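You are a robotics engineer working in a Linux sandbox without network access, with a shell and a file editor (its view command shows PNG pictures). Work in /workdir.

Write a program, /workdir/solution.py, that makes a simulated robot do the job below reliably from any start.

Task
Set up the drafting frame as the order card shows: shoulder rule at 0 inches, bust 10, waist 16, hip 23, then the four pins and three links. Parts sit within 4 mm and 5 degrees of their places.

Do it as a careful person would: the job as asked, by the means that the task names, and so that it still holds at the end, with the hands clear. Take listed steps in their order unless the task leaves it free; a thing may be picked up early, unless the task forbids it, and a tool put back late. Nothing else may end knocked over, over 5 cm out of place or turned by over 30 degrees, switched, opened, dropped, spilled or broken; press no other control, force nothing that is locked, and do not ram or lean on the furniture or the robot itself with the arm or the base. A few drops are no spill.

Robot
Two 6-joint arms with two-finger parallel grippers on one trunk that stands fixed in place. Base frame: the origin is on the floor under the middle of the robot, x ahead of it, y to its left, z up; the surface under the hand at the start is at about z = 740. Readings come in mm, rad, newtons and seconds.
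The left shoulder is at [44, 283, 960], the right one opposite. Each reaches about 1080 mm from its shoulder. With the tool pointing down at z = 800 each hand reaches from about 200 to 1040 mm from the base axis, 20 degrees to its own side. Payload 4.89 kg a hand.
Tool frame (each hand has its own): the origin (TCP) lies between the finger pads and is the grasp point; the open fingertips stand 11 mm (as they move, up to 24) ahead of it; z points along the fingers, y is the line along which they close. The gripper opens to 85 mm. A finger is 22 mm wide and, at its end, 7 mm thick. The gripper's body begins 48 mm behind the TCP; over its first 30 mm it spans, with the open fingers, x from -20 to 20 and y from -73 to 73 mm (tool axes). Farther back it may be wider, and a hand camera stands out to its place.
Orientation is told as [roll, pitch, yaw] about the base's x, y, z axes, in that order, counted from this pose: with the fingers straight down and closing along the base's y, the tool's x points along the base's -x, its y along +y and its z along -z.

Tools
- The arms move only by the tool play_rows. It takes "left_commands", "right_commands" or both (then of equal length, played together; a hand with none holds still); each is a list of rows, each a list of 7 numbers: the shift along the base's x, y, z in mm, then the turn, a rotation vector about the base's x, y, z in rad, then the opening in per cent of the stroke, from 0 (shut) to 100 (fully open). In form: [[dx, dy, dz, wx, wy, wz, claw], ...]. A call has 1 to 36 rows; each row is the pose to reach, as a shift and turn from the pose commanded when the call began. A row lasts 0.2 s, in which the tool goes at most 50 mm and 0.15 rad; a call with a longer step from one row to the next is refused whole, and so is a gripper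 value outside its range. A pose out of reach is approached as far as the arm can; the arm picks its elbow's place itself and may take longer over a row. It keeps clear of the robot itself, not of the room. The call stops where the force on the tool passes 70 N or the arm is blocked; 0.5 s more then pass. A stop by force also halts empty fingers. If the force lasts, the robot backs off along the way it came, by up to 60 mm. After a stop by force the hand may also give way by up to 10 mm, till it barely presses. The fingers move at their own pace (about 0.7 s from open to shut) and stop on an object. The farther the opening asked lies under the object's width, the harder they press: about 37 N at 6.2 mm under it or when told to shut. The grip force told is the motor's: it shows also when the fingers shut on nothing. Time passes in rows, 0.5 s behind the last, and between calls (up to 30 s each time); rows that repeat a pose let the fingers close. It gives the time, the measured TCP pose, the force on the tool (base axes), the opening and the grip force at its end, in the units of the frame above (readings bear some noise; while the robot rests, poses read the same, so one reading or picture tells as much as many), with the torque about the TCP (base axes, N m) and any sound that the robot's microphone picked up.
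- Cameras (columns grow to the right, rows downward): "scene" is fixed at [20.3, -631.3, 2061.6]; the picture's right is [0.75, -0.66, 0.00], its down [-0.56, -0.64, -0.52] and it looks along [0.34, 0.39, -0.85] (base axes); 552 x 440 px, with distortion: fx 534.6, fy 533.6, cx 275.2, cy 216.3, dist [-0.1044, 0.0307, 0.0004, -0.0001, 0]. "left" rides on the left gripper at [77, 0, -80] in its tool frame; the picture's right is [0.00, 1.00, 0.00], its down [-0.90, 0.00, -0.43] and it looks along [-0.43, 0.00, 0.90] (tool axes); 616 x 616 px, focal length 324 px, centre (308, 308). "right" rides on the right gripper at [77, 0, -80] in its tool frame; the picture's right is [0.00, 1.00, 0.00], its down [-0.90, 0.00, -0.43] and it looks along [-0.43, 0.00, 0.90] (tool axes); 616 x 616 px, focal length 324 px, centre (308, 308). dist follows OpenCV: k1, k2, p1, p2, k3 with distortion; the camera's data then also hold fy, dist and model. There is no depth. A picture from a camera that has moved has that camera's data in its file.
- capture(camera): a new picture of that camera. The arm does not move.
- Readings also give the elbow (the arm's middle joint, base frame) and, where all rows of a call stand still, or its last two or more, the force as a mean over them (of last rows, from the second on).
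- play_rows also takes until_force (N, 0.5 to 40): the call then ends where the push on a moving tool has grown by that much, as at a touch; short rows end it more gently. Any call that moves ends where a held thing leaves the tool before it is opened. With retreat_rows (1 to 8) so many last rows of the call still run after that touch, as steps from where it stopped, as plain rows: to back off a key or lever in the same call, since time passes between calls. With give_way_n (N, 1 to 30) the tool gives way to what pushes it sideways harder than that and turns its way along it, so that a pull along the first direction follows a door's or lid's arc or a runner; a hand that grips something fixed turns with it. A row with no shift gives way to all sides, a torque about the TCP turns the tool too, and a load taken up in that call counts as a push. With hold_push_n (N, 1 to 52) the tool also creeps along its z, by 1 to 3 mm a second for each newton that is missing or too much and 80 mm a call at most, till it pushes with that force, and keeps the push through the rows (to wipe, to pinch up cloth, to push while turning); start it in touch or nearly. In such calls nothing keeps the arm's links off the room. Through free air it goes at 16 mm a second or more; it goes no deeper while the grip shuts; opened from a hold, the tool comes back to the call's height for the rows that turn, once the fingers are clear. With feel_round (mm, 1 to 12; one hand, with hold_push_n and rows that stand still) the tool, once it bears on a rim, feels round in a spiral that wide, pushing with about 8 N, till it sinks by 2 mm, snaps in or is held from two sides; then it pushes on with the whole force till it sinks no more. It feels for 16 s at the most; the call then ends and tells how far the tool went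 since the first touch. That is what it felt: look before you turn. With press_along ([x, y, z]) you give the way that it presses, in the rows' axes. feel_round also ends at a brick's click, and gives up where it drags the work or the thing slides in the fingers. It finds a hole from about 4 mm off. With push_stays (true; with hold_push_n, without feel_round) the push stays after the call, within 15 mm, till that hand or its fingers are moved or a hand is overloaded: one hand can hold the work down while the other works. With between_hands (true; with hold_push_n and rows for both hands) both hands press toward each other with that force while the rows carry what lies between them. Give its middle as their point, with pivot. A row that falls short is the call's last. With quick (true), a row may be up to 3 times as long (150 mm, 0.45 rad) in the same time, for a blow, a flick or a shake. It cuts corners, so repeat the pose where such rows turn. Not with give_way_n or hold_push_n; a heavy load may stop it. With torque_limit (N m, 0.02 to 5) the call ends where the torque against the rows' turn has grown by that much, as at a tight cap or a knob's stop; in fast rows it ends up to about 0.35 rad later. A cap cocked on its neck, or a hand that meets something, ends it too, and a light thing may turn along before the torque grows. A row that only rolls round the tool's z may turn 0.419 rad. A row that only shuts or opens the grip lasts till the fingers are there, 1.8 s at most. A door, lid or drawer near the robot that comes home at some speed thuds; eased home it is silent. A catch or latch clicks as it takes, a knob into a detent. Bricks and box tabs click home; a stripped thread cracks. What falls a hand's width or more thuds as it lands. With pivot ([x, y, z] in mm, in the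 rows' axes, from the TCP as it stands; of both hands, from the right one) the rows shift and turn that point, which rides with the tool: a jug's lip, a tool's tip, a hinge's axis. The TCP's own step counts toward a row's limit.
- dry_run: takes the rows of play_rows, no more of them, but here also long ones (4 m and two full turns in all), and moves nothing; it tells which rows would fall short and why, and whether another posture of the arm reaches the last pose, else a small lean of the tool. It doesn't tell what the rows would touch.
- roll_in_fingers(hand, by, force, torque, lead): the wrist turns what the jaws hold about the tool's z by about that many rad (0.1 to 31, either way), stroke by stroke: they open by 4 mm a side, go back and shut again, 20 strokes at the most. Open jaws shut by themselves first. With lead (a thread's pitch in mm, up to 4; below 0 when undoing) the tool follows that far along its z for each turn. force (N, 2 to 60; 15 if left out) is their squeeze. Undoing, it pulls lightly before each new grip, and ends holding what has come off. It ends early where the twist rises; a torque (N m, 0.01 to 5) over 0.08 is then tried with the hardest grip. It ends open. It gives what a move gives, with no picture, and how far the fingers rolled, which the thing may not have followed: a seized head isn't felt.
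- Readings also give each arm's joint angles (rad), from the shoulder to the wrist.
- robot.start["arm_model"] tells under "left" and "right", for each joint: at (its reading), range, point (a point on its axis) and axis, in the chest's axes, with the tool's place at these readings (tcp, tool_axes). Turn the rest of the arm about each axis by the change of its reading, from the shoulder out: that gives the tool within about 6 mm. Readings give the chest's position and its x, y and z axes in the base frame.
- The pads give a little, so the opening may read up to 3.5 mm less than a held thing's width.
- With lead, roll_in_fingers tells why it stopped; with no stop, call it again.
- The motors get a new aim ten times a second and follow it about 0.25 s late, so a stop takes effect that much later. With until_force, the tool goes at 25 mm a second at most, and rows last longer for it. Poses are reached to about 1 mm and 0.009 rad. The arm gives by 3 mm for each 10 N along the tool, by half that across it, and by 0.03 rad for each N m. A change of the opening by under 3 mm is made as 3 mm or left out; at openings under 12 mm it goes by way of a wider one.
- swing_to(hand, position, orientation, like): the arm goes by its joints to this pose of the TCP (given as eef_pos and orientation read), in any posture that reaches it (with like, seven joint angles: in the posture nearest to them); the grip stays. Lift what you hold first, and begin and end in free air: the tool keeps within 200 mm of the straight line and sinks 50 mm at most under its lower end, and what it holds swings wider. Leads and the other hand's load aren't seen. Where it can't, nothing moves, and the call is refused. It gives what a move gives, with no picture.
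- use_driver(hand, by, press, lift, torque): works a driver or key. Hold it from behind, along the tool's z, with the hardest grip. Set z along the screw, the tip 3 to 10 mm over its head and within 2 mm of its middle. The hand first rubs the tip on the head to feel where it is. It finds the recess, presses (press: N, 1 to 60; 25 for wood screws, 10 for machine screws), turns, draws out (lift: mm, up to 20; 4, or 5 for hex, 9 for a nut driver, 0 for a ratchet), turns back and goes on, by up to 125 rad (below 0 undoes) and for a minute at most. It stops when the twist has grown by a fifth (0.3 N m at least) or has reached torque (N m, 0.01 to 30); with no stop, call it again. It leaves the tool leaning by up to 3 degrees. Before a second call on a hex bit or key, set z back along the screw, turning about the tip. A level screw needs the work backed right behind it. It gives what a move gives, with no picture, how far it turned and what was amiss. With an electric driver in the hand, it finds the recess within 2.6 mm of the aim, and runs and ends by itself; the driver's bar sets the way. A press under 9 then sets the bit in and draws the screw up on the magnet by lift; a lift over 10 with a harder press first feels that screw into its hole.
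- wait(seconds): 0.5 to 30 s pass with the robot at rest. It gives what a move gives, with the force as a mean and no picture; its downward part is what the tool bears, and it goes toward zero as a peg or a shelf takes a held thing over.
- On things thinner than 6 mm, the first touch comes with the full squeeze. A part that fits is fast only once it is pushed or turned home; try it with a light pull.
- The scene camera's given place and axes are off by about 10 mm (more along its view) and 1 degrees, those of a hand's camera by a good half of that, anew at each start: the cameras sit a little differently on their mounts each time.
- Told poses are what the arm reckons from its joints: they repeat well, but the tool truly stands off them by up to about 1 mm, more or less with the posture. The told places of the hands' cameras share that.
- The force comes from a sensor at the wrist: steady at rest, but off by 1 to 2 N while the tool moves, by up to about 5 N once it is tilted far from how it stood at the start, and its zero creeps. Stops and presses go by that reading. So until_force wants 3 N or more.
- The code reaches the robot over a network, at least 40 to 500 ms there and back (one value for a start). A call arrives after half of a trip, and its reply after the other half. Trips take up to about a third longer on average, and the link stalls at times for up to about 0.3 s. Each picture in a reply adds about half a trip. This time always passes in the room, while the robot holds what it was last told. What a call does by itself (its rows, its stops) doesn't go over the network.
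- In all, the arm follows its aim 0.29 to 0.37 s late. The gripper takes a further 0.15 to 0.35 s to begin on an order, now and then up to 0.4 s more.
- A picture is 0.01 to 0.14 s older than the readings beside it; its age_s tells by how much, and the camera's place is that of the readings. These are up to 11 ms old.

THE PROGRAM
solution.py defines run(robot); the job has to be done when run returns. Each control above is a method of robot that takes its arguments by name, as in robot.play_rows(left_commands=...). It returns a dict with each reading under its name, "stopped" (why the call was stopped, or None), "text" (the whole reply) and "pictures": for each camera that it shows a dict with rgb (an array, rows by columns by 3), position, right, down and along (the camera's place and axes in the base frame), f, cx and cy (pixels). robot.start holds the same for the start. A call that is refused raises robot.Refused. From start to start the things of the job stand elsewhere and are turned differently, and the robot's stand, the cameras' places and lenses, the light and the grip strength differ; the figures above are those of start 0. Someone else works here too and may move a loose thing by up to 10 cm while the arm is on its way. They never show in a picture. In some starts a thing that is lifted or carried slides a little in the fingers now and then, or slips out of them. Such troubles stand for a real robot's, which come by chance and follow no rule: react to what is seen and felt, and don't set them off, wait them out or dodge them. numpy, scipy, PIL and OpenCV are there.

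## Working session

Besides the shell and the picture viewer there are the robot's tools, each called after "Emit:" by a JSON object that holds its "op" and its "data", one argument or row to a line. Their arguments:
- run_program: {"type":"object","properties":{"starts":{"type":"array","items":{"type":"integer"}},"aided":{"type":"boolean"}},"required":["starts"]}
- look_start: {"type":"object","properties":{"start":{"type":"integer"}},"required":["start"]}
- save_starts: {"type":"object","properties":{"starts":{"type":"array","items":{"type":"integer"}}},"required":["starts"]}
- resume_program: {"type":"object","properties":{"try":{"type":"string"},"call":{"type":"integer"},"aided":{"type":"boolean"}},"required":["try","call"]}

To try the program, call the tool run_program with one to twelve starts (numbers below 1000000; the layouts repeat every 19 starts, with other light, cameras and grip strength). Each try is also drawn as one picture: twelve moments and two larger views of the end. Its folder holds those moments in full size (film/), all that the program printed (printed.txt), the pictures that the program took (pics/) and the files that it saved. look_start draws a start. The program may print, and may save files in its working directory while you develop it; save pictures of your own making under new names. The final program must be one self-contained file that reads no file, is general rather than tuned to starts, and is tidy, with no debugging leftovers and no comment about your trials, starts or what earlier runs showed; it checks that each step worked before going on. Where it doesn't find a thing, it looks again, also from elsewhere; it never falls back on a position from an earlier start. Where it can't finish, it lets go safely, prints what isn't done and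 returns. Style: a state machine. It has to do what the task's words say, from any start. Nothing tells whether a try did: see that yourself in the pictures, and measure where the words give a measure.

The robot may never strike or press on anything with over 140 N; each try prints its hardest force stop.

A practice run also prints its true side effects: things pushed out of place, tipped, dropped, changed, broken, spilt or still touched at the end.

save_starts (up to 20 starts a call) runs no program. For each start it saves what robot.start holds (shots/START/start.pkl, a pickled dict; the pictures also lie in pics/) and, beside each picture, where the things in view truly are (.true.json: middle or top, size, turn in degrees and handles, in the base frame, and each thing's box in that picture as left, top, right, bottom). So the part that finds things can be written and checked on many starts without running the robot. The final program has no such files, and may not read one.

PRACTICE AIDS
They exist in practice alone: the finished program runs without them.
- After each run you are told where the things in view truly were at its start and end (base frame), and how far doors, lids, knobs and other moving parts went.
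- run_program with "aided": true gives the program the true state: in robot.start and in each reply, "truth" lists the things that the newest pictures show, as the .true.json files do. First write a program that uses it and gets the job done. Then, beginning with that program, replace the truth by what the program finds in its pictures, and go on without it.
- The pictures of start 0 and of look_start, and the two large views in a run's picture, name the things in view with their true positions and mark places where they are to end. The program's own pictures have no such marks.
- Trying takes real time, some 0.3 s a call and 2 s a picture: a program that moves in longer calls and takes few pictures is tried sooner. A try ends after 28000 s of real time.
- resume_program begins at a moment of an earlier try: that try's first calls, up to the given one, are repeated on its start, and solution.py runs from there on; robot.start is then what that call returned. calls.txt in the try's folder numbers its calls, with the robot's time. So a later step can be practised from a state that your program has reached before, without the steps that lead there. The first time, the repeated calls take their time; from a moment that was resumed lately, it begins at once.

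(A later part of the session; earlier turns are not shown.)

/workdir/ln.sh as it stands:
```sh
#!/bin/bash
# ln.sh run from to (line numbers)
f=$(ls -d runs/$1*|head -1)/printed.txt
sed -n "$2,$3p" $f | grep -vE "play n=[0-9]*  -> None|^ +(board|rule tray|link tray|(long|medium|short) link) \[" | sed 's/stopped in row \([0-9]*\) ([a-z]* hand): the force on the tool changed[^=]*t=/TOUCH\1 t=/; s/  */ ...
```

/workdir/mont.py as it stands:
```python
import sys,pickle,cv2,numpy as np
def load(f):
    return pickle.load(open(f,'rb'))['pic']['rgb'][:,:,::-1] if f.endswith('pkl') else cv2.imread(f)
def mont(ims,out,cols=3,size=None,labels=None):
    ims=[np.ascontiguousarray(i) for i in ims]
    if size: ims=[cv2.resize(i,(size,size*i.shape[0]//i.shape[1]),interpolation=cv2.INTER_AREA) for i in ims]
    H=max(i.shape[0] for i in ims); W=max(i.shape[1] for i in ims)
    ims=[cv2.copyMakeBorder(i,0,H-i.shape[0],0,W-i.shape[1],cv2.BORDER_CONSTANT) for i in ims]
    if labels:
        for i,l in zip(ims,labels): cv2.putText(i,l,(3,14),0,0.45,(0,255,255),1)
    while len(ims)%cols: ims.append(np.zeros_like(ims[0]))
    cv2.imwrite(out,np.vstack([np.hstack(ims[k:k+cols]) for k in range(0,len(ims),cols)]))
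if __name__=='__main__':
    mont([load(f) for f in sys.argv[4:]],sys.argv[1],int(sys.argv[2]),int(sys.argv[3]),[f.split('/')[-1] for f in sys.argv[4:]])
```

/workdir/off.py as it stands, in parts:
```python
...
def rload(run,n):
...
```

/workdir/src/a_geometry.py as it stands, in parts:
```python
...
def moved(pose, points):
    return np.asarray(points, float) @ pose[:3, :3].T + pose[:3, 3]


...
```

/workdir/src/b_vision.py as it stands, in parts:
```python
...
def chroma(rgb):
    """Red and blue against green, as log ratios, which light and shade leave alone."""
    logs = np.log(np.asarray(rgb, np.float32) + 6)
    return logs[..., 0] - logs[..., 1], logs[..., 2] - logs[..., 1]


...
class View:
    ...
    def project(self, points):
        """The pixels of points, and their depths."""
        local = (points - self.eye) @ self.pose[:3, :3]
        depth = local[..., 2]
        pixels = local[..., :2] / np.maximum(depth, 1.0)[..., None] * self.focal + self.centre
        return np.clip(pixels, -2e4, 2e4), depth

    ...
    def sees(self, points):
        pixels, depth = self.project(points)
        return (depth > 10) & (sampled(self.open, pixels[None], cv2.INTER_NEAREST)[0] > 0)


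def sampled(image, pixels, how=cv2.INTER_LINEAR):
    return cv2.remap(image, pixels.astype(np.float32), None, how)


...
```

View /workdir/tmp/m.png

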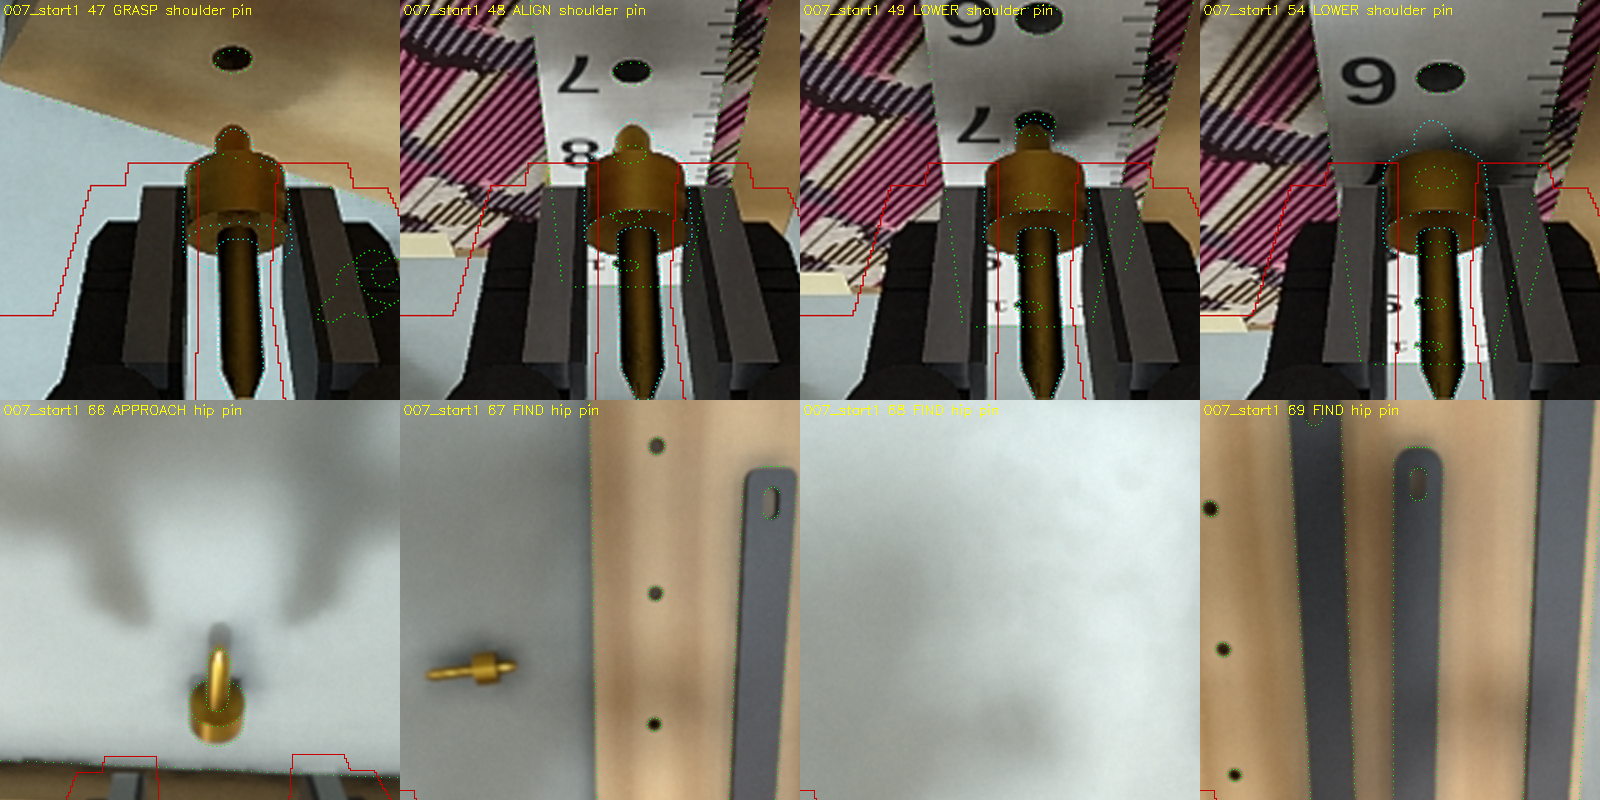

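```bash
cd /workdir && ./ln.sh 007_start2 205 232; echo ...; ./ln.sh 007_start2 296 395; echo; echo ==== 3;  ./ln.sh 007_start3 296 402
```

```text
 play n=11 {'until_force': 6} -> None t=175 tcp [660 -463.2 783.2] err [-0.3 -0.2 0 ] [0 -1 1] F [-0.7 0.4 0.7] gap 32.4
 [view 45 right]
 held [0.6 -0.1 0.7] r[-0.1 0 0 ] | world [666 -464.7 787.2] r[-0.1 0 -13.8] | collar:14/0.57 inner:28/0.50 shaft:46/1.00 tip:23/1.00 1/0.77 T [666, -465, 794] turn 91.0 tilt 0
CARRY shoulder pin t=178
 play n=31 -> stopped in row 20 (right hand): the held thing left the tool; the commanded pose is now the measured one t=183 tcp [670.3 54.4 818.3] err [-5.5 -295.4 8 ] [-36 50 -390] F [-0.6 0 0.4] ga
shoulder pin: stopped in row 20 (right hand): the held thing left the tool; the commanded pose is now the measured one
RECOVER shoulder pin t=183
FIND shoulder pin t=186
 [view 46 right]
 [view 47 right]
 update 0.1s
 pin [416.6 -460.9 748.2] r[1.6 90 179.7] [-1 0.03 0 ] T [410, -461, 748] turn -91.0 tilt 90
 pin [553.4 -509.2 754.2] r[0 0 -0] [0 0 1] T [554, -510, 761] turn -4.0 tilt 0
 pin [623.4 -511 754.5] r[0 0 -0] [0 0 1] T [624, -511, 761] turn -105.0 tilt 0
 pin [674.2 3.8 762.2] r[1.9 90 87.2] [0.08 1 0 ] T [675, 11, 762] turn 176.0 tilt 90
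PLAN shoulder pin t=190
 plan 0.3s pin cost 4.9 right grip [-5.6 0 22.2] r[180 26 180] gap 32 pick [623.4 -511 754.5] r[0 0 -90] place [680.1 354.3 769.8] r[0 0 47.4] entry 9.0
 plan 0.3s pin cost 4.9 right grip [-5.6 0 22.2] r[180 26 180] gap 32 pick [553.4 -509.2 754.2] r[0 0 -90] place [680.1 354.3 769.8] r[0 0 47.4] entry 9.0
APPROACH shoulder pin t=190
 [view 48 right]
...
 misfit [0.44 -0.68] [-0.4 0.1 -0.7] r[-0.4 0.1 -0.2]
RELEASE bust pin t=242
VERIFY bust pin t=246
 [view 59 right]
 site [-0.2 1.1 -0.1] r[0 0 0] far end:9/1.00 hole:70/1.00 side:64/0.86
 refit pin [741.1 104 768.5] r[-0.1 0 32.5] collar:46/0.93 inner:32/1.00 shaft:10/1.00 tip:5/1.00 T [741, 103, 776] turn 22.0 tilt 0
 misfit [0.07 -1.22] [0 -0.1 -1.2] r[-0.1 0 0 ]
 refit bust rule [615.7 98.2 759.2] r[0 0 2.7] far end:9/1.00 hole:70/1.00 side:64/0.86 T [616, 97, 759] turn -87.0 tilt 0
 skew bust 1.0
CHOOSE t=246
PLAN waist pin t=246
 plan 0.4s pin cost 10.4 left grip [19.3 0 13.5] r[180 -60 180] gap 32 pick [674.2 3.8 762.2] r[0 -90 -94.7] place [647 -54 769.8] r[0 0 47.3] entry 9.0
APPROACH waist pin t=162
 [view 60 left]
 refit pin [674.4 2.7 761.1] r[0.6 90 86.4] collar:50/0.90 inner:34/0.88 shaft:14/0.64 tip:7/0.71 T [675, 10, 762] turn 176.0 tilt 90
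GRASP waist pin t=256
 play n=11 {'until_force': 6} -> None t=260 tcp [676.5 15.9 780.3] err [1.1 -0.3 -0.1] [3 0 1] F [0.5 -0.6 0.9] gap 32.4
 [view 61 left]
 held [0.4 0.1 0.1] r[-0.1 -0.3 0 ] | world [675.2 3 787.3] r[127.4 -89.9 138.4] | collar:29/0.48 inner:40/0.80 shaft:13/0.38 tip:5/1.00 1/0.67 T [676, 10, 788] turn 176.0 tilt 90
CARRY waist pin t=263
ALIGN waist pin t=269
 [view 62 left]
 held [0.4 0 0.1] r[-0.1 -0.3 0 ] | world [647.7 -54.4 788.7] r[0.4 0 47.3] | collar:28/0.61 inner:41/0.98 shaft:12/1.00 tip:5/1.00 1/0.90 T [648, -54, 796] turn -108.0 tilt 0
 site [-0.1 0 0.1] r[0 0 0] hole:30/0.77 near end:14/1.00 side:52/1.00
 misfit [0.3 4.13] [0.3 -0.2 4.1] r[0.4 0 -0.2]
LOWER waist pin t=269
 play n=10 {'until_force': 6} -> TOUCH10 t=272 tcp [660.6 -40.5 784.8] err [0.4 0 3.8] [5 3 -2] F [3.1 -0.4 1.5] gap 16.1
 [view 63 left]
 held [0.4 0 0 ] r[-0.1 -0.5 0 ] | world [647.7 -54.4 771.3] r[0.4 -0.3 47.3] | collar:29/0.34 inner:41/1.00 shaft:13/1.00 tip:5/1.00 1/0.84 T [648, -54, 779] turn -108.0 tilt 0
 misfit [0.28 1.67] [0.2 -0.2 1.7] r[0.4 -0.3 -0.1]
RELEASE waist pin t=272
VERIFY waist pin t=276
 [view 64 left]
 site [-0.4 0.2 -0.4] r[0 0 0] hole:38/0.84 near end:14/0.86 side:64/0.95
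 refit pin [647.2 -54.7 767.7] r[0 0.3 47.5] collar:26/1.00 inner:32/0.94 T [648, -54, 776] turn -107.0 tilt 0
 misfit [0.33 -1.45] [-0.1 -0.3 -1.4] r[0 0.3 0 ]
PLAN waist pin t=276
 plan 0.0s pin cost 0.1 left grip [0 0 19.8] r[180 0 180] gap 32 pick [647.4 -54.3 769.5] r[0 0 -27.5] place [698.2 -52.1 769.5] r[0 0 -27.5] entry 9.0
APPROACH waist pin t=276
 [view 65 left]
 refit pin [647.3 -54.1 769.1] r[0 0 47.5] collar:52/0.94 inner:36/1.00 shaft:12/1.00 tip:6/0.83 T [648, -54, 776] turn -107.0 tilt 0
GRASP waist pin t=280
 play n=11 {'until_force': 6} -> None t=284 tcp [648 -54.1 789.3] err [0.7 0 0.4] [5 3 4] F [0 -0.4 0.3] gap 32.0
 [view 66 left]
 held [-0.6 0.1 -0.6] r[-0.3 -0.3 -0.2] | world [647.4 -53.9 794.5] r[-0.1 -0.1 -27.5] | collar:21/0.81 inner:42/0.95 shaft:30/0.97 tip:16/0.94 1/0.92 T [648, -54, 802] turn -107.0 tilt 0
CARRY waist pin t=287
ALIGN waist pin t=289
 [view 67 left]
 held [-0.7 0.1 -0.6] r[-0.3 -0.3 -0.2] | world [698.7 -51.6 789 ] r[-0.1 0 -27.5] | collar:21/0.67 inner:42/0.93 shaft:30/1.00 tip:16/0.94 1/0.88 T [700, -52, 797] turn -107.0 tilt 0
 site [-0.3 0.3 -1 ] r[0 0 0] hole:42/1.00 side:46/0.89
 misfit [0.65 5.41] [0.6 0.4 5.4] r[-0.1 0 0 ]
 [view 68 left]
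 held [-0.6 0.1 -0.6] r[-0.4 -0.3 -0.2] | world [698.5 -51.9 783.7] r[-0.1 -0.1 -27.3] | collar:21/0.76 inner:42/0.90 shaft:30/0.97 tip:16/1.00 1/0.91 T [699, -52, 791] turn -107.0 tilt 0
 site [-0.2 0.3 -0.9] r[0 0 0] hole:38/1.00 side:42/0.93
 misfit [0.36 0.14] [0.3 0 0.1] r[-0.1 -0.1 0.2]
LOWER waist pin t=291
 play n=8 {'until_force': 6} -> None t=294 tcp [698.8 -52.2 789.4] err [0.3 0 2.2] [-1 -1 4] F [-1.8 -0.1 4.2] gap 16.1
 [view 69 left]
 held [-0.9 0.1 -0.8] r[-0.4 -0.1 -0.2] | world [698 -51.6 768.6] r[-0.1 0.1 -27.3] | collar:21/0.29 inner:42/0.95 shaft:30/0.97 tip:16/0.94 1/0.79 T [699, -52, 777] turn -107.0 tilt 0
 misfit [0.24 0.03] [-0.2 0 0 ] r[-0.1 0.1 0.2]
RELEASE waist pin t=294
VERIFY waist pin t=298
 [view 70 left]
 site [-0.2 0.1 -1 ] r[0 0 0] hole:50/1.00 side:78/0.95
 refit pin [698 -51.9 768.4] r[0 0.3 -27.5] collar:29/0.93 inner:34/1.00 shaft:12/1.00 tip:5/1.00 T [699, -52, 776] turn -107.0 tilt 0
 misfit [0.04 -0.17] [0 0 -0.2] r[0 0.3 0 ]
 refit waist rule [623.3 -55.3 758.1] r[0 0.2 2.6] hole:51/1.00 side:78/0.96 T [624, -55, 759] turn -87.0 tilt 0
 skew waist 0.5
CHOOSE t=298
PLAN hip pin t=298
 plan 0.8s pin cost 11.9 left grip [19.3 0 13.5] r[180 -60 180] gap 32 pick [418.2 -461.8 747.9] r[0 -90 -1.7] place [706.4 -229.5 769.5] r[0 0 62.5] entry 9.0
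APPROACH hip pin t=298
 play n=14 -> fell short t=302 tcp [432.6 -394.2 851.3] err [52 66.5 42.6] [45 85 -55] F [-1 -0.6 -0.7] gap 32.0
hip pin: fell short
RECOVER hip pin t=302
FIND hip pin t=304
 [view 71 right]
 [view 72 right]
 update 0.3s
 pin [416 -461.3 748.2] r[0.2 90 177.8] [-1 0.04 0 ] T [410, -461, 748] turn -91.0 tilt 90
PLAN hip pin t=314
 plan 0.7s pin cost 13.3 left grip [19.3 0 13.5] r[180 -60 180] gap 32 pick [416 -461.3 748.2] r[0 -90 -2.4] place [705.5 -229.4 769.8] r[0 0 62.4] entry 9.0
APPROACH hip pin t=310
hip pin: no free way
RECOVER hip pin t=310
FIND hip pin t=320

==== 3
 refit bust rule [714 38.6 759.8] r[0 0.1 1.1] far end:14/1.00 hole:69/1.00 side:108/0.97 T [714, 38, 759] turn -89.0 tilt 0
 skew bust 0.6
CHOOSE t=243
PLAN waist pin t=243
 plan 0.3s pin cost 11.1 right grip [19.3 0 13.5] r[180 -60 180] gap 32 pick [577 -582.7 748.3] r[0 -90 90.3] place [580.3 -520.2 761.8] r[0 0 -29.9] entry 9.0
APPROACH waist pin t=243
 [view 61 right]
 refit pin [577 -581.6 747.9] r[-0.4 90 -89.5] collar:45/0.91 inner:34/0.71 shaft:12/1.00 tip:7/0.71 T [577, -591, 748] turn 1.0 tilt 90
GRASP waist pin t=248
 play n=11 {'until_force': 6} -> None t=251 tcp [577.5 -595.1 766.7] err [0.3 0.1 -0.5] [-2 2 4] F [0.8 1.4 -0.1] gap 31.7
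 play n=5 -> stopped in row 5 (right hand): the held thing left the tool; the commanded pose is now the measured one t=254 tcp [577.2 -594.6 791.5] err [0 0.6 -1.7] [-5 2 4] F [0.2 1.5 -1.3] gap 0.0
waist pin: stopped in row 5 (right hand): the held thing left the tool; the commanded pose is now the measured one
RECOVER waist pin t=254
FIND waist pin t=258
 [view 62 right]
 [view 63 right]
 update 0.3s
 pin [814.2 -579.2 748.3] r[-0.8 90 -88.8] [0.04 -1 0 ] T [814, -587, 748] turn -179.0 tilt 90
 pin [574.2 -592.2 747.4] r[177.9 90 90 ] [0.04 -1 0 ] T [574, -600, 748] turn 2.0 tilt 90
PLAN waist pin t=263
 plan 0.4s pin cost 12.5 right grip [19.3 0 13.5] r[180 -60 180] gap 32 pick [814.2 -579.2 748.3] r[0 -90 92] place [769.5 -289.9 769.9] r[0 0 -58.8] entry 9.0
APPROACH waist pin t=263
 [view 64 right]
 refit pin [813.9 -578.7 747.8] r[1.7 90 -87.3] collar:45/0.96 inner:32/0.75 shaft:13/1.00 tip:7/0.71 T [814, -587, 748] turn -179.0 tilt 90
GRASP waist pin t=268
 play n=11 {'until_force': 6} -> None t=271 tcp [814.3 -591.5 767 ] err [0.1 0.8 -0.1] [-6 3 2] F [0 1.5 -0.6] gap 31.7
 [view 65 right]
 held [0.2 0.1 0.7] r[-0.2 -0.4 0.2] | world [813.9 -578.5 774.7] r[-0.4 -89.9 91.3] | collar:23/0.74 inner:39/0.85 shaft:12/0.75 tip:6/1.00 1/0.83 T [814, -587, 774] turn -179.0 tilt 90
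CARRY waist pin t=275
ALIGN waist pin t=282
 [view 66 right]
 held [-1.9 0.1 1.6] r[-0.2 -0.4 0.2] | world [768.3 -287.2 790.6] r[0.2 0.4 -58.7] | collar:24/0.38 inner:38/1.00 shaft:13/0.77 tip:7/0.86 1/0.75 T [768, -288, 797] turn 40.0 tilt 1
 site [0.5 0.4 0.1] r[0 0 0] hole:42/0.88 near end:14/0.86 side:58/0.97
 misfit [3.56 5.69] [-3.5 0 5.7] r[0.2 0.4 0.1]
 [view 67 right]
 held [-1.8 0.1 1.5] r[-0.1 -0.5 0.2] | world [770.4 -290 785.3] r[0.1 -0.1 -58.5] | collar:24/0.50 inner:38/1.00 shaft:13/0.69 tip:7/1.00 1/0.80 T [770, -290, 792] turn 40.0 tilt 1
 site [0.8 0.6 0.3] r[0 0 0] hole:32/0.84 near end:13/0.85 side:67/0.97
 misfit [0.24 0.14] [-0.2 0.1 0.1] r[0.1 -0.1 0.3]
LOWER waist pin t=285
 play n=8 {'until_force': 6} -> TOUCH8 t=287 tcp [781.3 -308.5 785.7] err [0.3 -0.1 6.1] [-1 1 4] F [-1.3 3.8 1.2] gap 15.6
 [view 68 right]
 held [-1.8 0.1 1.5] r[-0.1 -0.5 0.2] | world [770.5 -290.2 773.9] r[0 -0.1 -58.6] | collar:24/0.29 inner:38/1.00 shaft:13/0.77 tip:7/1.00 1/0.77 T [770, -290, 781] turn 40.0 tilt 1
 misfit [0.08 3.74] [0 0.1 3.7] r[0 -0.1 0.3]
RELEASE waist pin t=287
VERIFY waist pin t=291
 [view 69 right]
 site [0.2 0.2 0.2] r[0 0 0] hole:38/0.95 near end:14/1.00 side:66/0.94
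 refit pin [770.1 -289.7 769 ] r[-0.1 0 -58.8] collar:45/0.62 inner:28/1.00 shaft:7/0.71 T [770, -290, 776] turn 42.0 tilt 0
 misfit [0.47 -1.08] [-0.1 0.5 -1.1] r[-0.1 0 0 ]
PLAN waist pin t=291
 plan 0.0s pin cost 0.2 right grip [0 0 19.8] r[180 0 180] gap 32 pick [769.5 -289.9 769.9] r[0 0 1.2] place [791.3 -111.7 769.9] r[0 0 16.2] entry 9.0
APPROACH waist pin t=291
 [view 70 right]
 refit pin [769.6 -289.7 769.9] r[0 0 -58.8] collar:48/0.56 inner:34/1.00 shaft:10/1.00 tip:5/0.40 T [770, -290, 776] turn 42.0 tilt 0
GRASP waist pin t=295
 play n=11 {'until_force': 6} -> None t=299 tcp [769.8 -289.7 789.6] err [0.3 0 -0.1] [2 2 2] F [-0.3 0.7 0.5] gap 31.7
 [view 71 right]
 held [-0.1 0.1 0.2] r[-0.2 -0.1 -0.1] | world [770.3 -289.2 795.5] r[0 0.1 1.2] | collar:19/0.89 inner:39/0.90 shaft:22/0.91 tip:13/0.77 1/0.87 T [771, -290, 802] turn 42.0 tilt 0
CARRY waist pin t=302
ALIGN waist pin t=304
 [view 72 right]
 held [0 0.1 0.3] r[-0.1 -0.1 -0.1] | world [791.5 -110.8 788.9] r[0.2 -0.2 16.3] | collar:19/0.89 inner:39/0.97 shaft:22/1.00 tip:13/1.00 1/0.97 T [792, -111, 795] turn 57.0 tilt 0
 site [0.1 -0.4 0.4] r[0 0 0] far end:2/1.00 hole:42/1.00 side:93/0.98
 misfit [1.27 3.62] [0.3 1.2 3.6] r[0.2 -0.2 0.1]
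 [view 73 right]
 held [0 0.1 0.3] r[-0.1 -0.1 -0.1] | world [791.9 -111.9 785.7] r[0 0.2 16.3] | collar:19/0.79 inner:39/0.92 shaft:22/1.00 tip:13/1.00 1/0.93 T [792, -113, 792] turn 57.0 tilt 0
 site [0.2 -0.2 0.4] r[0 0 0] far end:3/1.00 hole:41/1.00 side:94/0.97
 misfit [0.31 0.43] [0.3 -0.2 0.4] r[0 0.2 0.1]
LOWER waist pin t=308
 play n=8 {'until_force': 6} -> None t=310 tcp [792.1 -111.8 789.5] err [0.5 0.4 2 ] [-1 2 2] F [-1.5 -0.1 4.3] gap 16.1
 [view 74 right]
 held [-0.3 0.1 0.1] r[-0.1 0.1 -0.1] | world [791.7 -111.9 769.8] r[0 0.3 16.3] | collar:18/0.28 inner:39/1.00 shaft:22/0.86 tip:13/1.00 1/0.79 T [792, -112, 776] turn 57.0 tilt 0
 misfit [0.04 -0.43] [0.1 0 -0.4] r[0 0.3 0.1]
RELEASE waist pin t=310
VERIFY waist pin t=314
 [view 75 right]
 site [0.2 -0.1 0.4] r[0 0 0] far end:10/1.00 hole:69/1.00 side:126/0.94
 refit pin [791.9 -111.6 770 ] r[0 -0.1 16.2] collar:46/0.89 inner:32/0.97 shaft:10/1.00 tip:5/1.00 T [792, -112, 776] turn 58.0 tilt 0
 misfit [0.42 -0.26] [0.4 0 -0.3] r[0 -0.1 0 ]
 refit waist rule [716.8 -113.4 759.8] r[0 0.1 1.3] far end:10/1.00 hole:69/1.00 side:126/0.96 T [717, -114, 759] turn -89.0 tilt 0
 skew waist 0.1
CHOOSE t=314
PLAN hip pin t=314
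 plan 0.0s pin None
hip pin: there is no way to take it to its place
RECOVER hip pin t=314
FIND hip pin t=317
```

```bash
cd /workdir && ./ln.sh 007_start9 150 200; python3 show.py 007_start9 3 520 36 37 38 114 115 116
```

```text
 [view 38 left]
 site [1 -0.1 -0.5] r[0 0 -0.1] cloth:84/0.90 scale:66/0.95 ticks:70/1.00
 refit waist rule [772.4 -101.1 759.4] r[0.1 0.1 -0.5] hole:98/1.00 near end:14/1.00 side:197/0.95 T [773, -101, 759] turn -90.0 tilt 0
 misfit [0.16 0.09] [0 0 -0.1] r[0.1 0.1 -0.1]
 refit waist rule [772.4 -101.1 759.4] r[0 0.1 -0.5] hole:98/1.00 near end:14/1.00 side:197/0.95 T [773, -101, 759] turn -90.0 tilt 0
 skew waist 0.3
CHOOSE t=153
PLAN hip rule t=153
 plan 0.1s hip rule cost 7.3 left grip [-68.8 0 19.8] r[180 0 180] gap 48 pick [767.1 514.4 758.2] r[0 0.1 -0.2] place [715.9 173.7 770 ] r[0 0 89.6] entry 0.0
APPROACH hip rule t=153
 [view 39 left]
 refit hip rule [767 514.3 757.3] r[1.3 0.1 -0.3] hole:98/1.00 near end:14/1.00 side:195/1.00 T [768, 514, 757] turn -90.0 tilt 0
 refit hip rule [767 514.2 757.4] r[0 0.1 -0.3] hole:98/1.00 near end:14/1.00 side:194/1.00 T [768, 514, 757] turn -90.0 tilt 0
GRASP hip rule t=157
 play n=11 {'until_force': 6} -> None t=162 tcp [698.2 514.4 777.4] err [0 -0.2 0.1] [-2 2 -4] F [-0.2 0.1 0.3] gap 48.4
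 [view 40 left]
 held [-0.1 0.4 -0.2] r[0.5 -0.1 0.3] | world [766.8 514.1 782.5] r[0.3 0.2 -0.2] | hole:42/1.00 near end:14/1.00 side:105/1.00 1/1.00 T [768, 514, 782] turn -90.0 tilt 0
CARRY hip rule t=165
ALIGN hip rule t=170
 [view 41 left]
 held [-52.2 0.2 0.2] r[0.5 -0.3 0.2] | world [715.5 121.4 780.1] r[0 0.1 89 ] | hole:42/1.00 near end:14/0.00 side:105/0.94 26/0.58 T [717, 173, 779] turn -1.0 tilt 0
 misfit [52.32 4.24] [-52.3 0 4.1] r[0 0.1 -0.6]
LOWER hip rule t=170
 play n=6 {'until_force': 6} -> None t=172 tcp [715.3 104.4 789.6] err [-0.1 -0.4 1.5] [0 -2 -1] F [0.2 -0.8 3.3] gap 31.9
 [view 42 left]
 held [-50.7 0.2 0 ] r[0.5 -0.2 0.2] | world [715.6 122.5 769.7] r[-0.1 0 89.5] | hole:56/0.50 side:108/0.85 26/0.59 T [717, 173, 769] turn 0.0 tilt 0
 misfit [51.2 -0.43] [-51.2 -0.1 -0.4] r[-0.1 0 -0.1]
RELEASE hip rule t=172
VERIFY hip rule t=177
 [view 43 left]
 refit hip rule [715.7 122.1 769.9] r[0.3 0.1 89.5] far end:14/0.07 hole:98/0.64 side:196/0.88 T [717, 173, 769] turn 0.0 tilt 0
 refit hip rule [715.7 122.1 769.9] r[0 0 89.4] far end:14/0.07 hole:98/0.66 side:196/0.89 T [717, 173, 769] turn 0.0 tilt 0
hip rule: it does not lie where it was put
RECOVER hip rule t=177
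FIND hip rule t=180
 [view 44 left]
 [view 45 left]
 update 1.8s
 hip rule [716.2 173.1 769.2] r[0 0.2 89.5] T [717, 173, 769] turn 0.0 tilt 0
PLAN hip rule t=186
 plan 0.0s hip rule cost 0.6 right grip [-68.8 0 19.8] r[180 0 180] gap 48 pick [716.2 173.1 769.2] r[0 0.2 89.5] place [770.1 -278.8 760 ] r[0 0 -0.4] entry 15.0
APPROACH hip rule t=37
 [view 46 right]
 refit hip rule [716.2 173.4 769.6] r[-1.6 0.2 90.1] hole:98/0.99 near end:14/1.00 side:196/0.98 T [717, 173, 769] turn 0.0 tilt 0
 refit hip rule [716.1 173.4 769.5] r[0 0.1 90.1] hole:98/1.00 near end:14/1.00 side:195/0.98 T [717, 173, 769] turn 0.0 tilt 0
GRASP hip rule t=197
```

View /workdir/tmp/m.png

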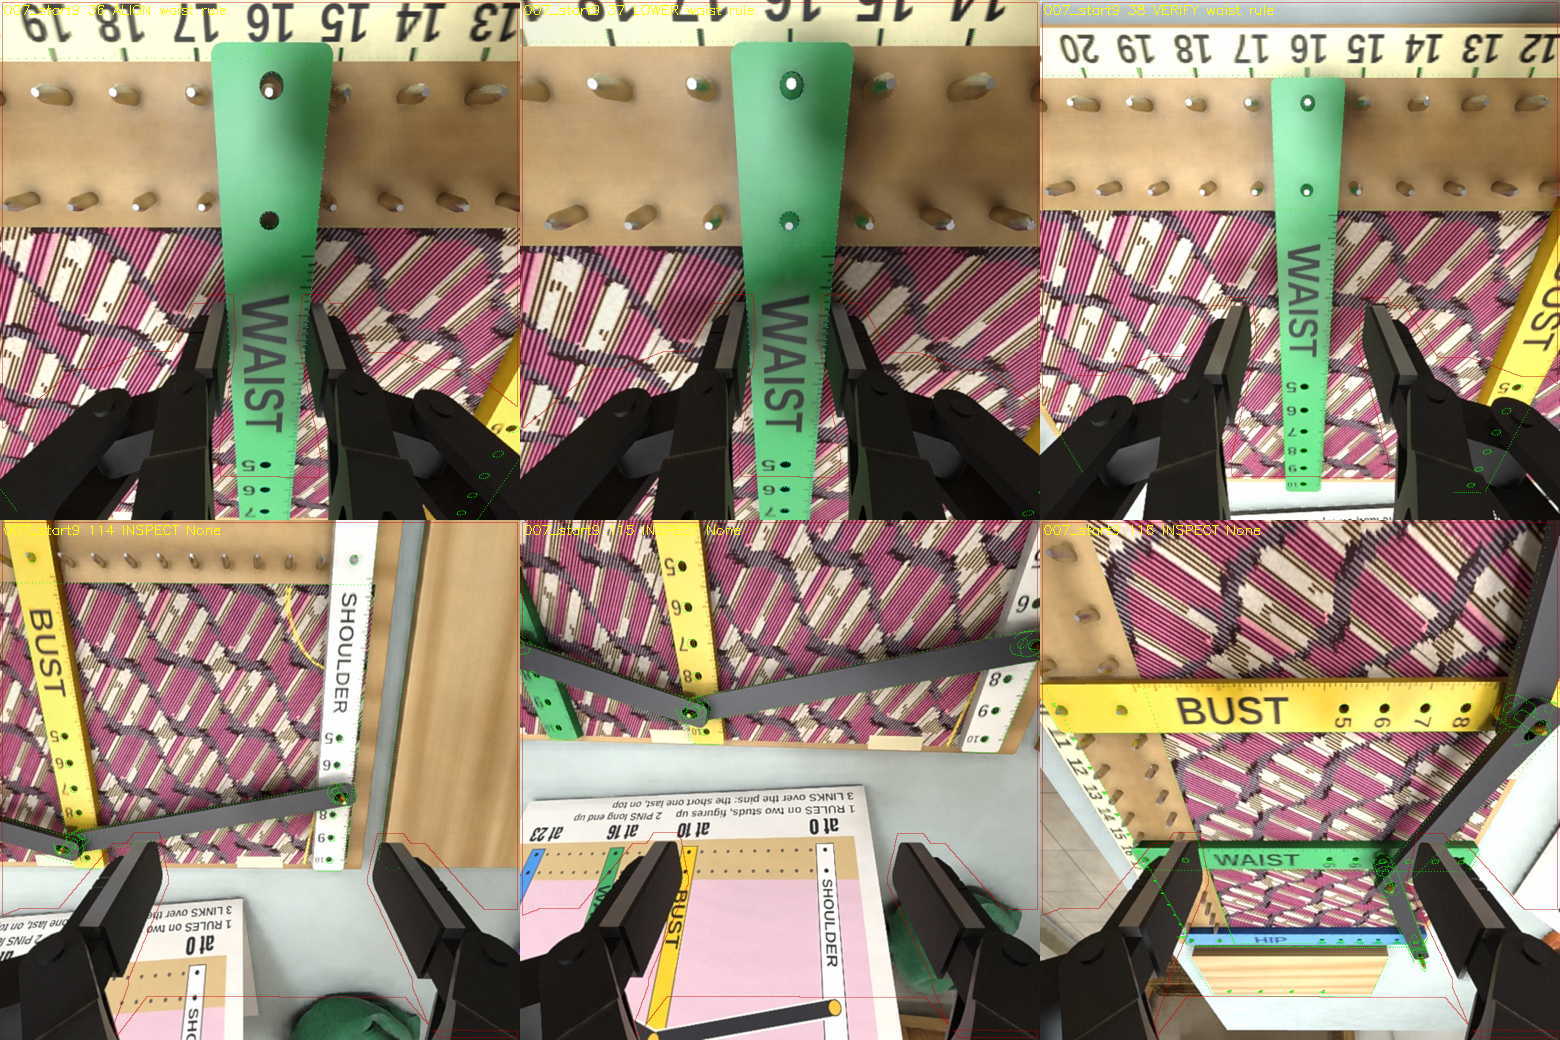

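```bash
cd /workdir && python3 show.py 007_start9 3 520 41 42 43; python3 - <<'EOF'
import sys; sys.path.insert(0,'/workdir')
import os; os.chdir('/workdir')
from off import *
for run,ns in (('007_start9',(114,115,116,18,19)),('007_start1',(18,19,151,152)),('006',(18,19,102))):
  for n in ns:
    v=rload(run,n)
    out=[]
    for name,r in v.B.rules.items():
        pose=r.pose
        if pose is None:
            pose=rload(run,20).B.rules[name].pose
        pts=moved(pose,[(x,y,5) for x in np.linspace(-160,160,30) for y in (-13,10)])
        ok=v.sees(pts)
        if ok.sum()<5: continue
        c=sampled(v.image,v.project(pts[ok])[0][None])[0]
        red,blue=chroma(c)
        out.append('%s %s r%s b%s'%(name[:2],np.median(c,0).round(),np.percentile(red,(15,85)).round(2),np.percentile(blue,(15,85)).round(2)))
    print(run,n,' | '.join(out))
EOF
```

```text
007_start9 114 sh [254. 254. 251.] r[-0.    0.01] b[-0.03  0.  ] | bu [251. 236. 113.] r[0.   0.11] b[-0.84 -0.54]
007_start9 115 sh [232. 228. 216.] r[0.02 0.03] b[-0.06 -0.05] | bu [250. 234. 127.] r[0.03 0.12] b[-0.64 -0.41] | wa [108. 166. 129.] r[-0.63 -0.02] b[-0.41 -0.17]
007_start9 116 bu [254. 236. 101.] r[0.   0.15] b[-0.97 -0.57] | wa [112. 192. 141.] r[-0.68 -0.12] b[-0.43 -0.2 ] | hi [128. 163. 206.] r[-0.41 -0.07] b[0.07 0.21]
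007_start9 18 sh [255. 255. 255.] r[-0.  0.] b[-0.  0.] | bu [254. 221.  64.] r[0.1  0.18] b[-1.29 -0.98] | wa [136. 224. 161.] r[-0.53 -0.46] b[-0.35 -0.31] | hi [123. 184. 254.] r[-0.44 -0.33] b[0.26 0.36]
007_start9 19 sh [254. 254. 249.] r[-0.    0.01] b[-0.03 -0.  ] | bu [223. 183.  39.] r[0.19 0.21] b[-1.51 -1.35] | wa [118. 197. 144.] r[-0.59 -0.44] b[-0.38 -0.31] | hi [ 85. 151. 224.] r[-0.59 -0.46] b[0.37 0.4 ]
007_start1 18 sh [207. 213. 213.] r[-0.03 -0.02] b[-0.02 -0.01] | bu [163. 139.  28.] r[0.16 0.17] b[-1.51 -1.37] | wa [ 89. 159. 116.] r[-0.59 -0.52] b[-0.33 -0.3 ] | hi [ 77. 126. 189.] r[-0.53 -0.39] b[0.36 0.41]
007_start1 19 sh [178. 183. 181.] r[-0.03 -0.02] b[-0.02 -0.01] | bu [143. 120.  24.] r[0.16 0.18] b[-1.52 -1.36] | wa [ 79. 144. 105.] r[-0.7  -0.51] b[-0.38 -0.3 ] | hi [ 51. 102. 160.] r[-0.68 -0.55] b[0.4  0.44]
007_start1 151 sh [184. 189. 184.] r[-0.03 -0.01] b[-0.03 -0.01] | bu [203. 180.  70.] r[0.12 0.13] b[-1.03 -0.78]
007_start1 152 sh [163. 164. 156.] r[-0.03  0.  ] b[-0.04 -0.01] | bu [196. 174.  88.] r[0.08 0.12] b[-0.73 -0.52] | wa [ 68. 141.  95.] r[-0.71 -0.39] b[-0.4  -0.32]
006 18 sh [240. 238. 229.] r[0.   0.01] b[-0.04 -0.04] | bu [206. 171.  41.] r[0.18 0.19] b[-1.39 -1.17] | wa [106. 176. 124.] r[-0.56 -0.47] b[-0.39 -0.33] | hi [ 90. 141. 204.] r[-0.49 -0.36] b[0.34 0.38]
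006 19 sh [191. 189. 181.] r[0.01 0.01] b[-0.05 -0.04] | bu [159. 129.  22.] r[0.19 0.21] b[-1.65 -1.48] | wa [ 80. 141.  95.] r[-0.66 -0.48] b[-0.43 -0.34] | hi [ 54. 105. 161.] r[-0.64 -0.56] b[0.39 0.41]
006 102 sh [210. 208. 199.] r[0.01 0.02] b[-0.04 -0.04] | bu [223. 190.  76.] r[0.09 0.16] b[-1.06 -0.74]
```

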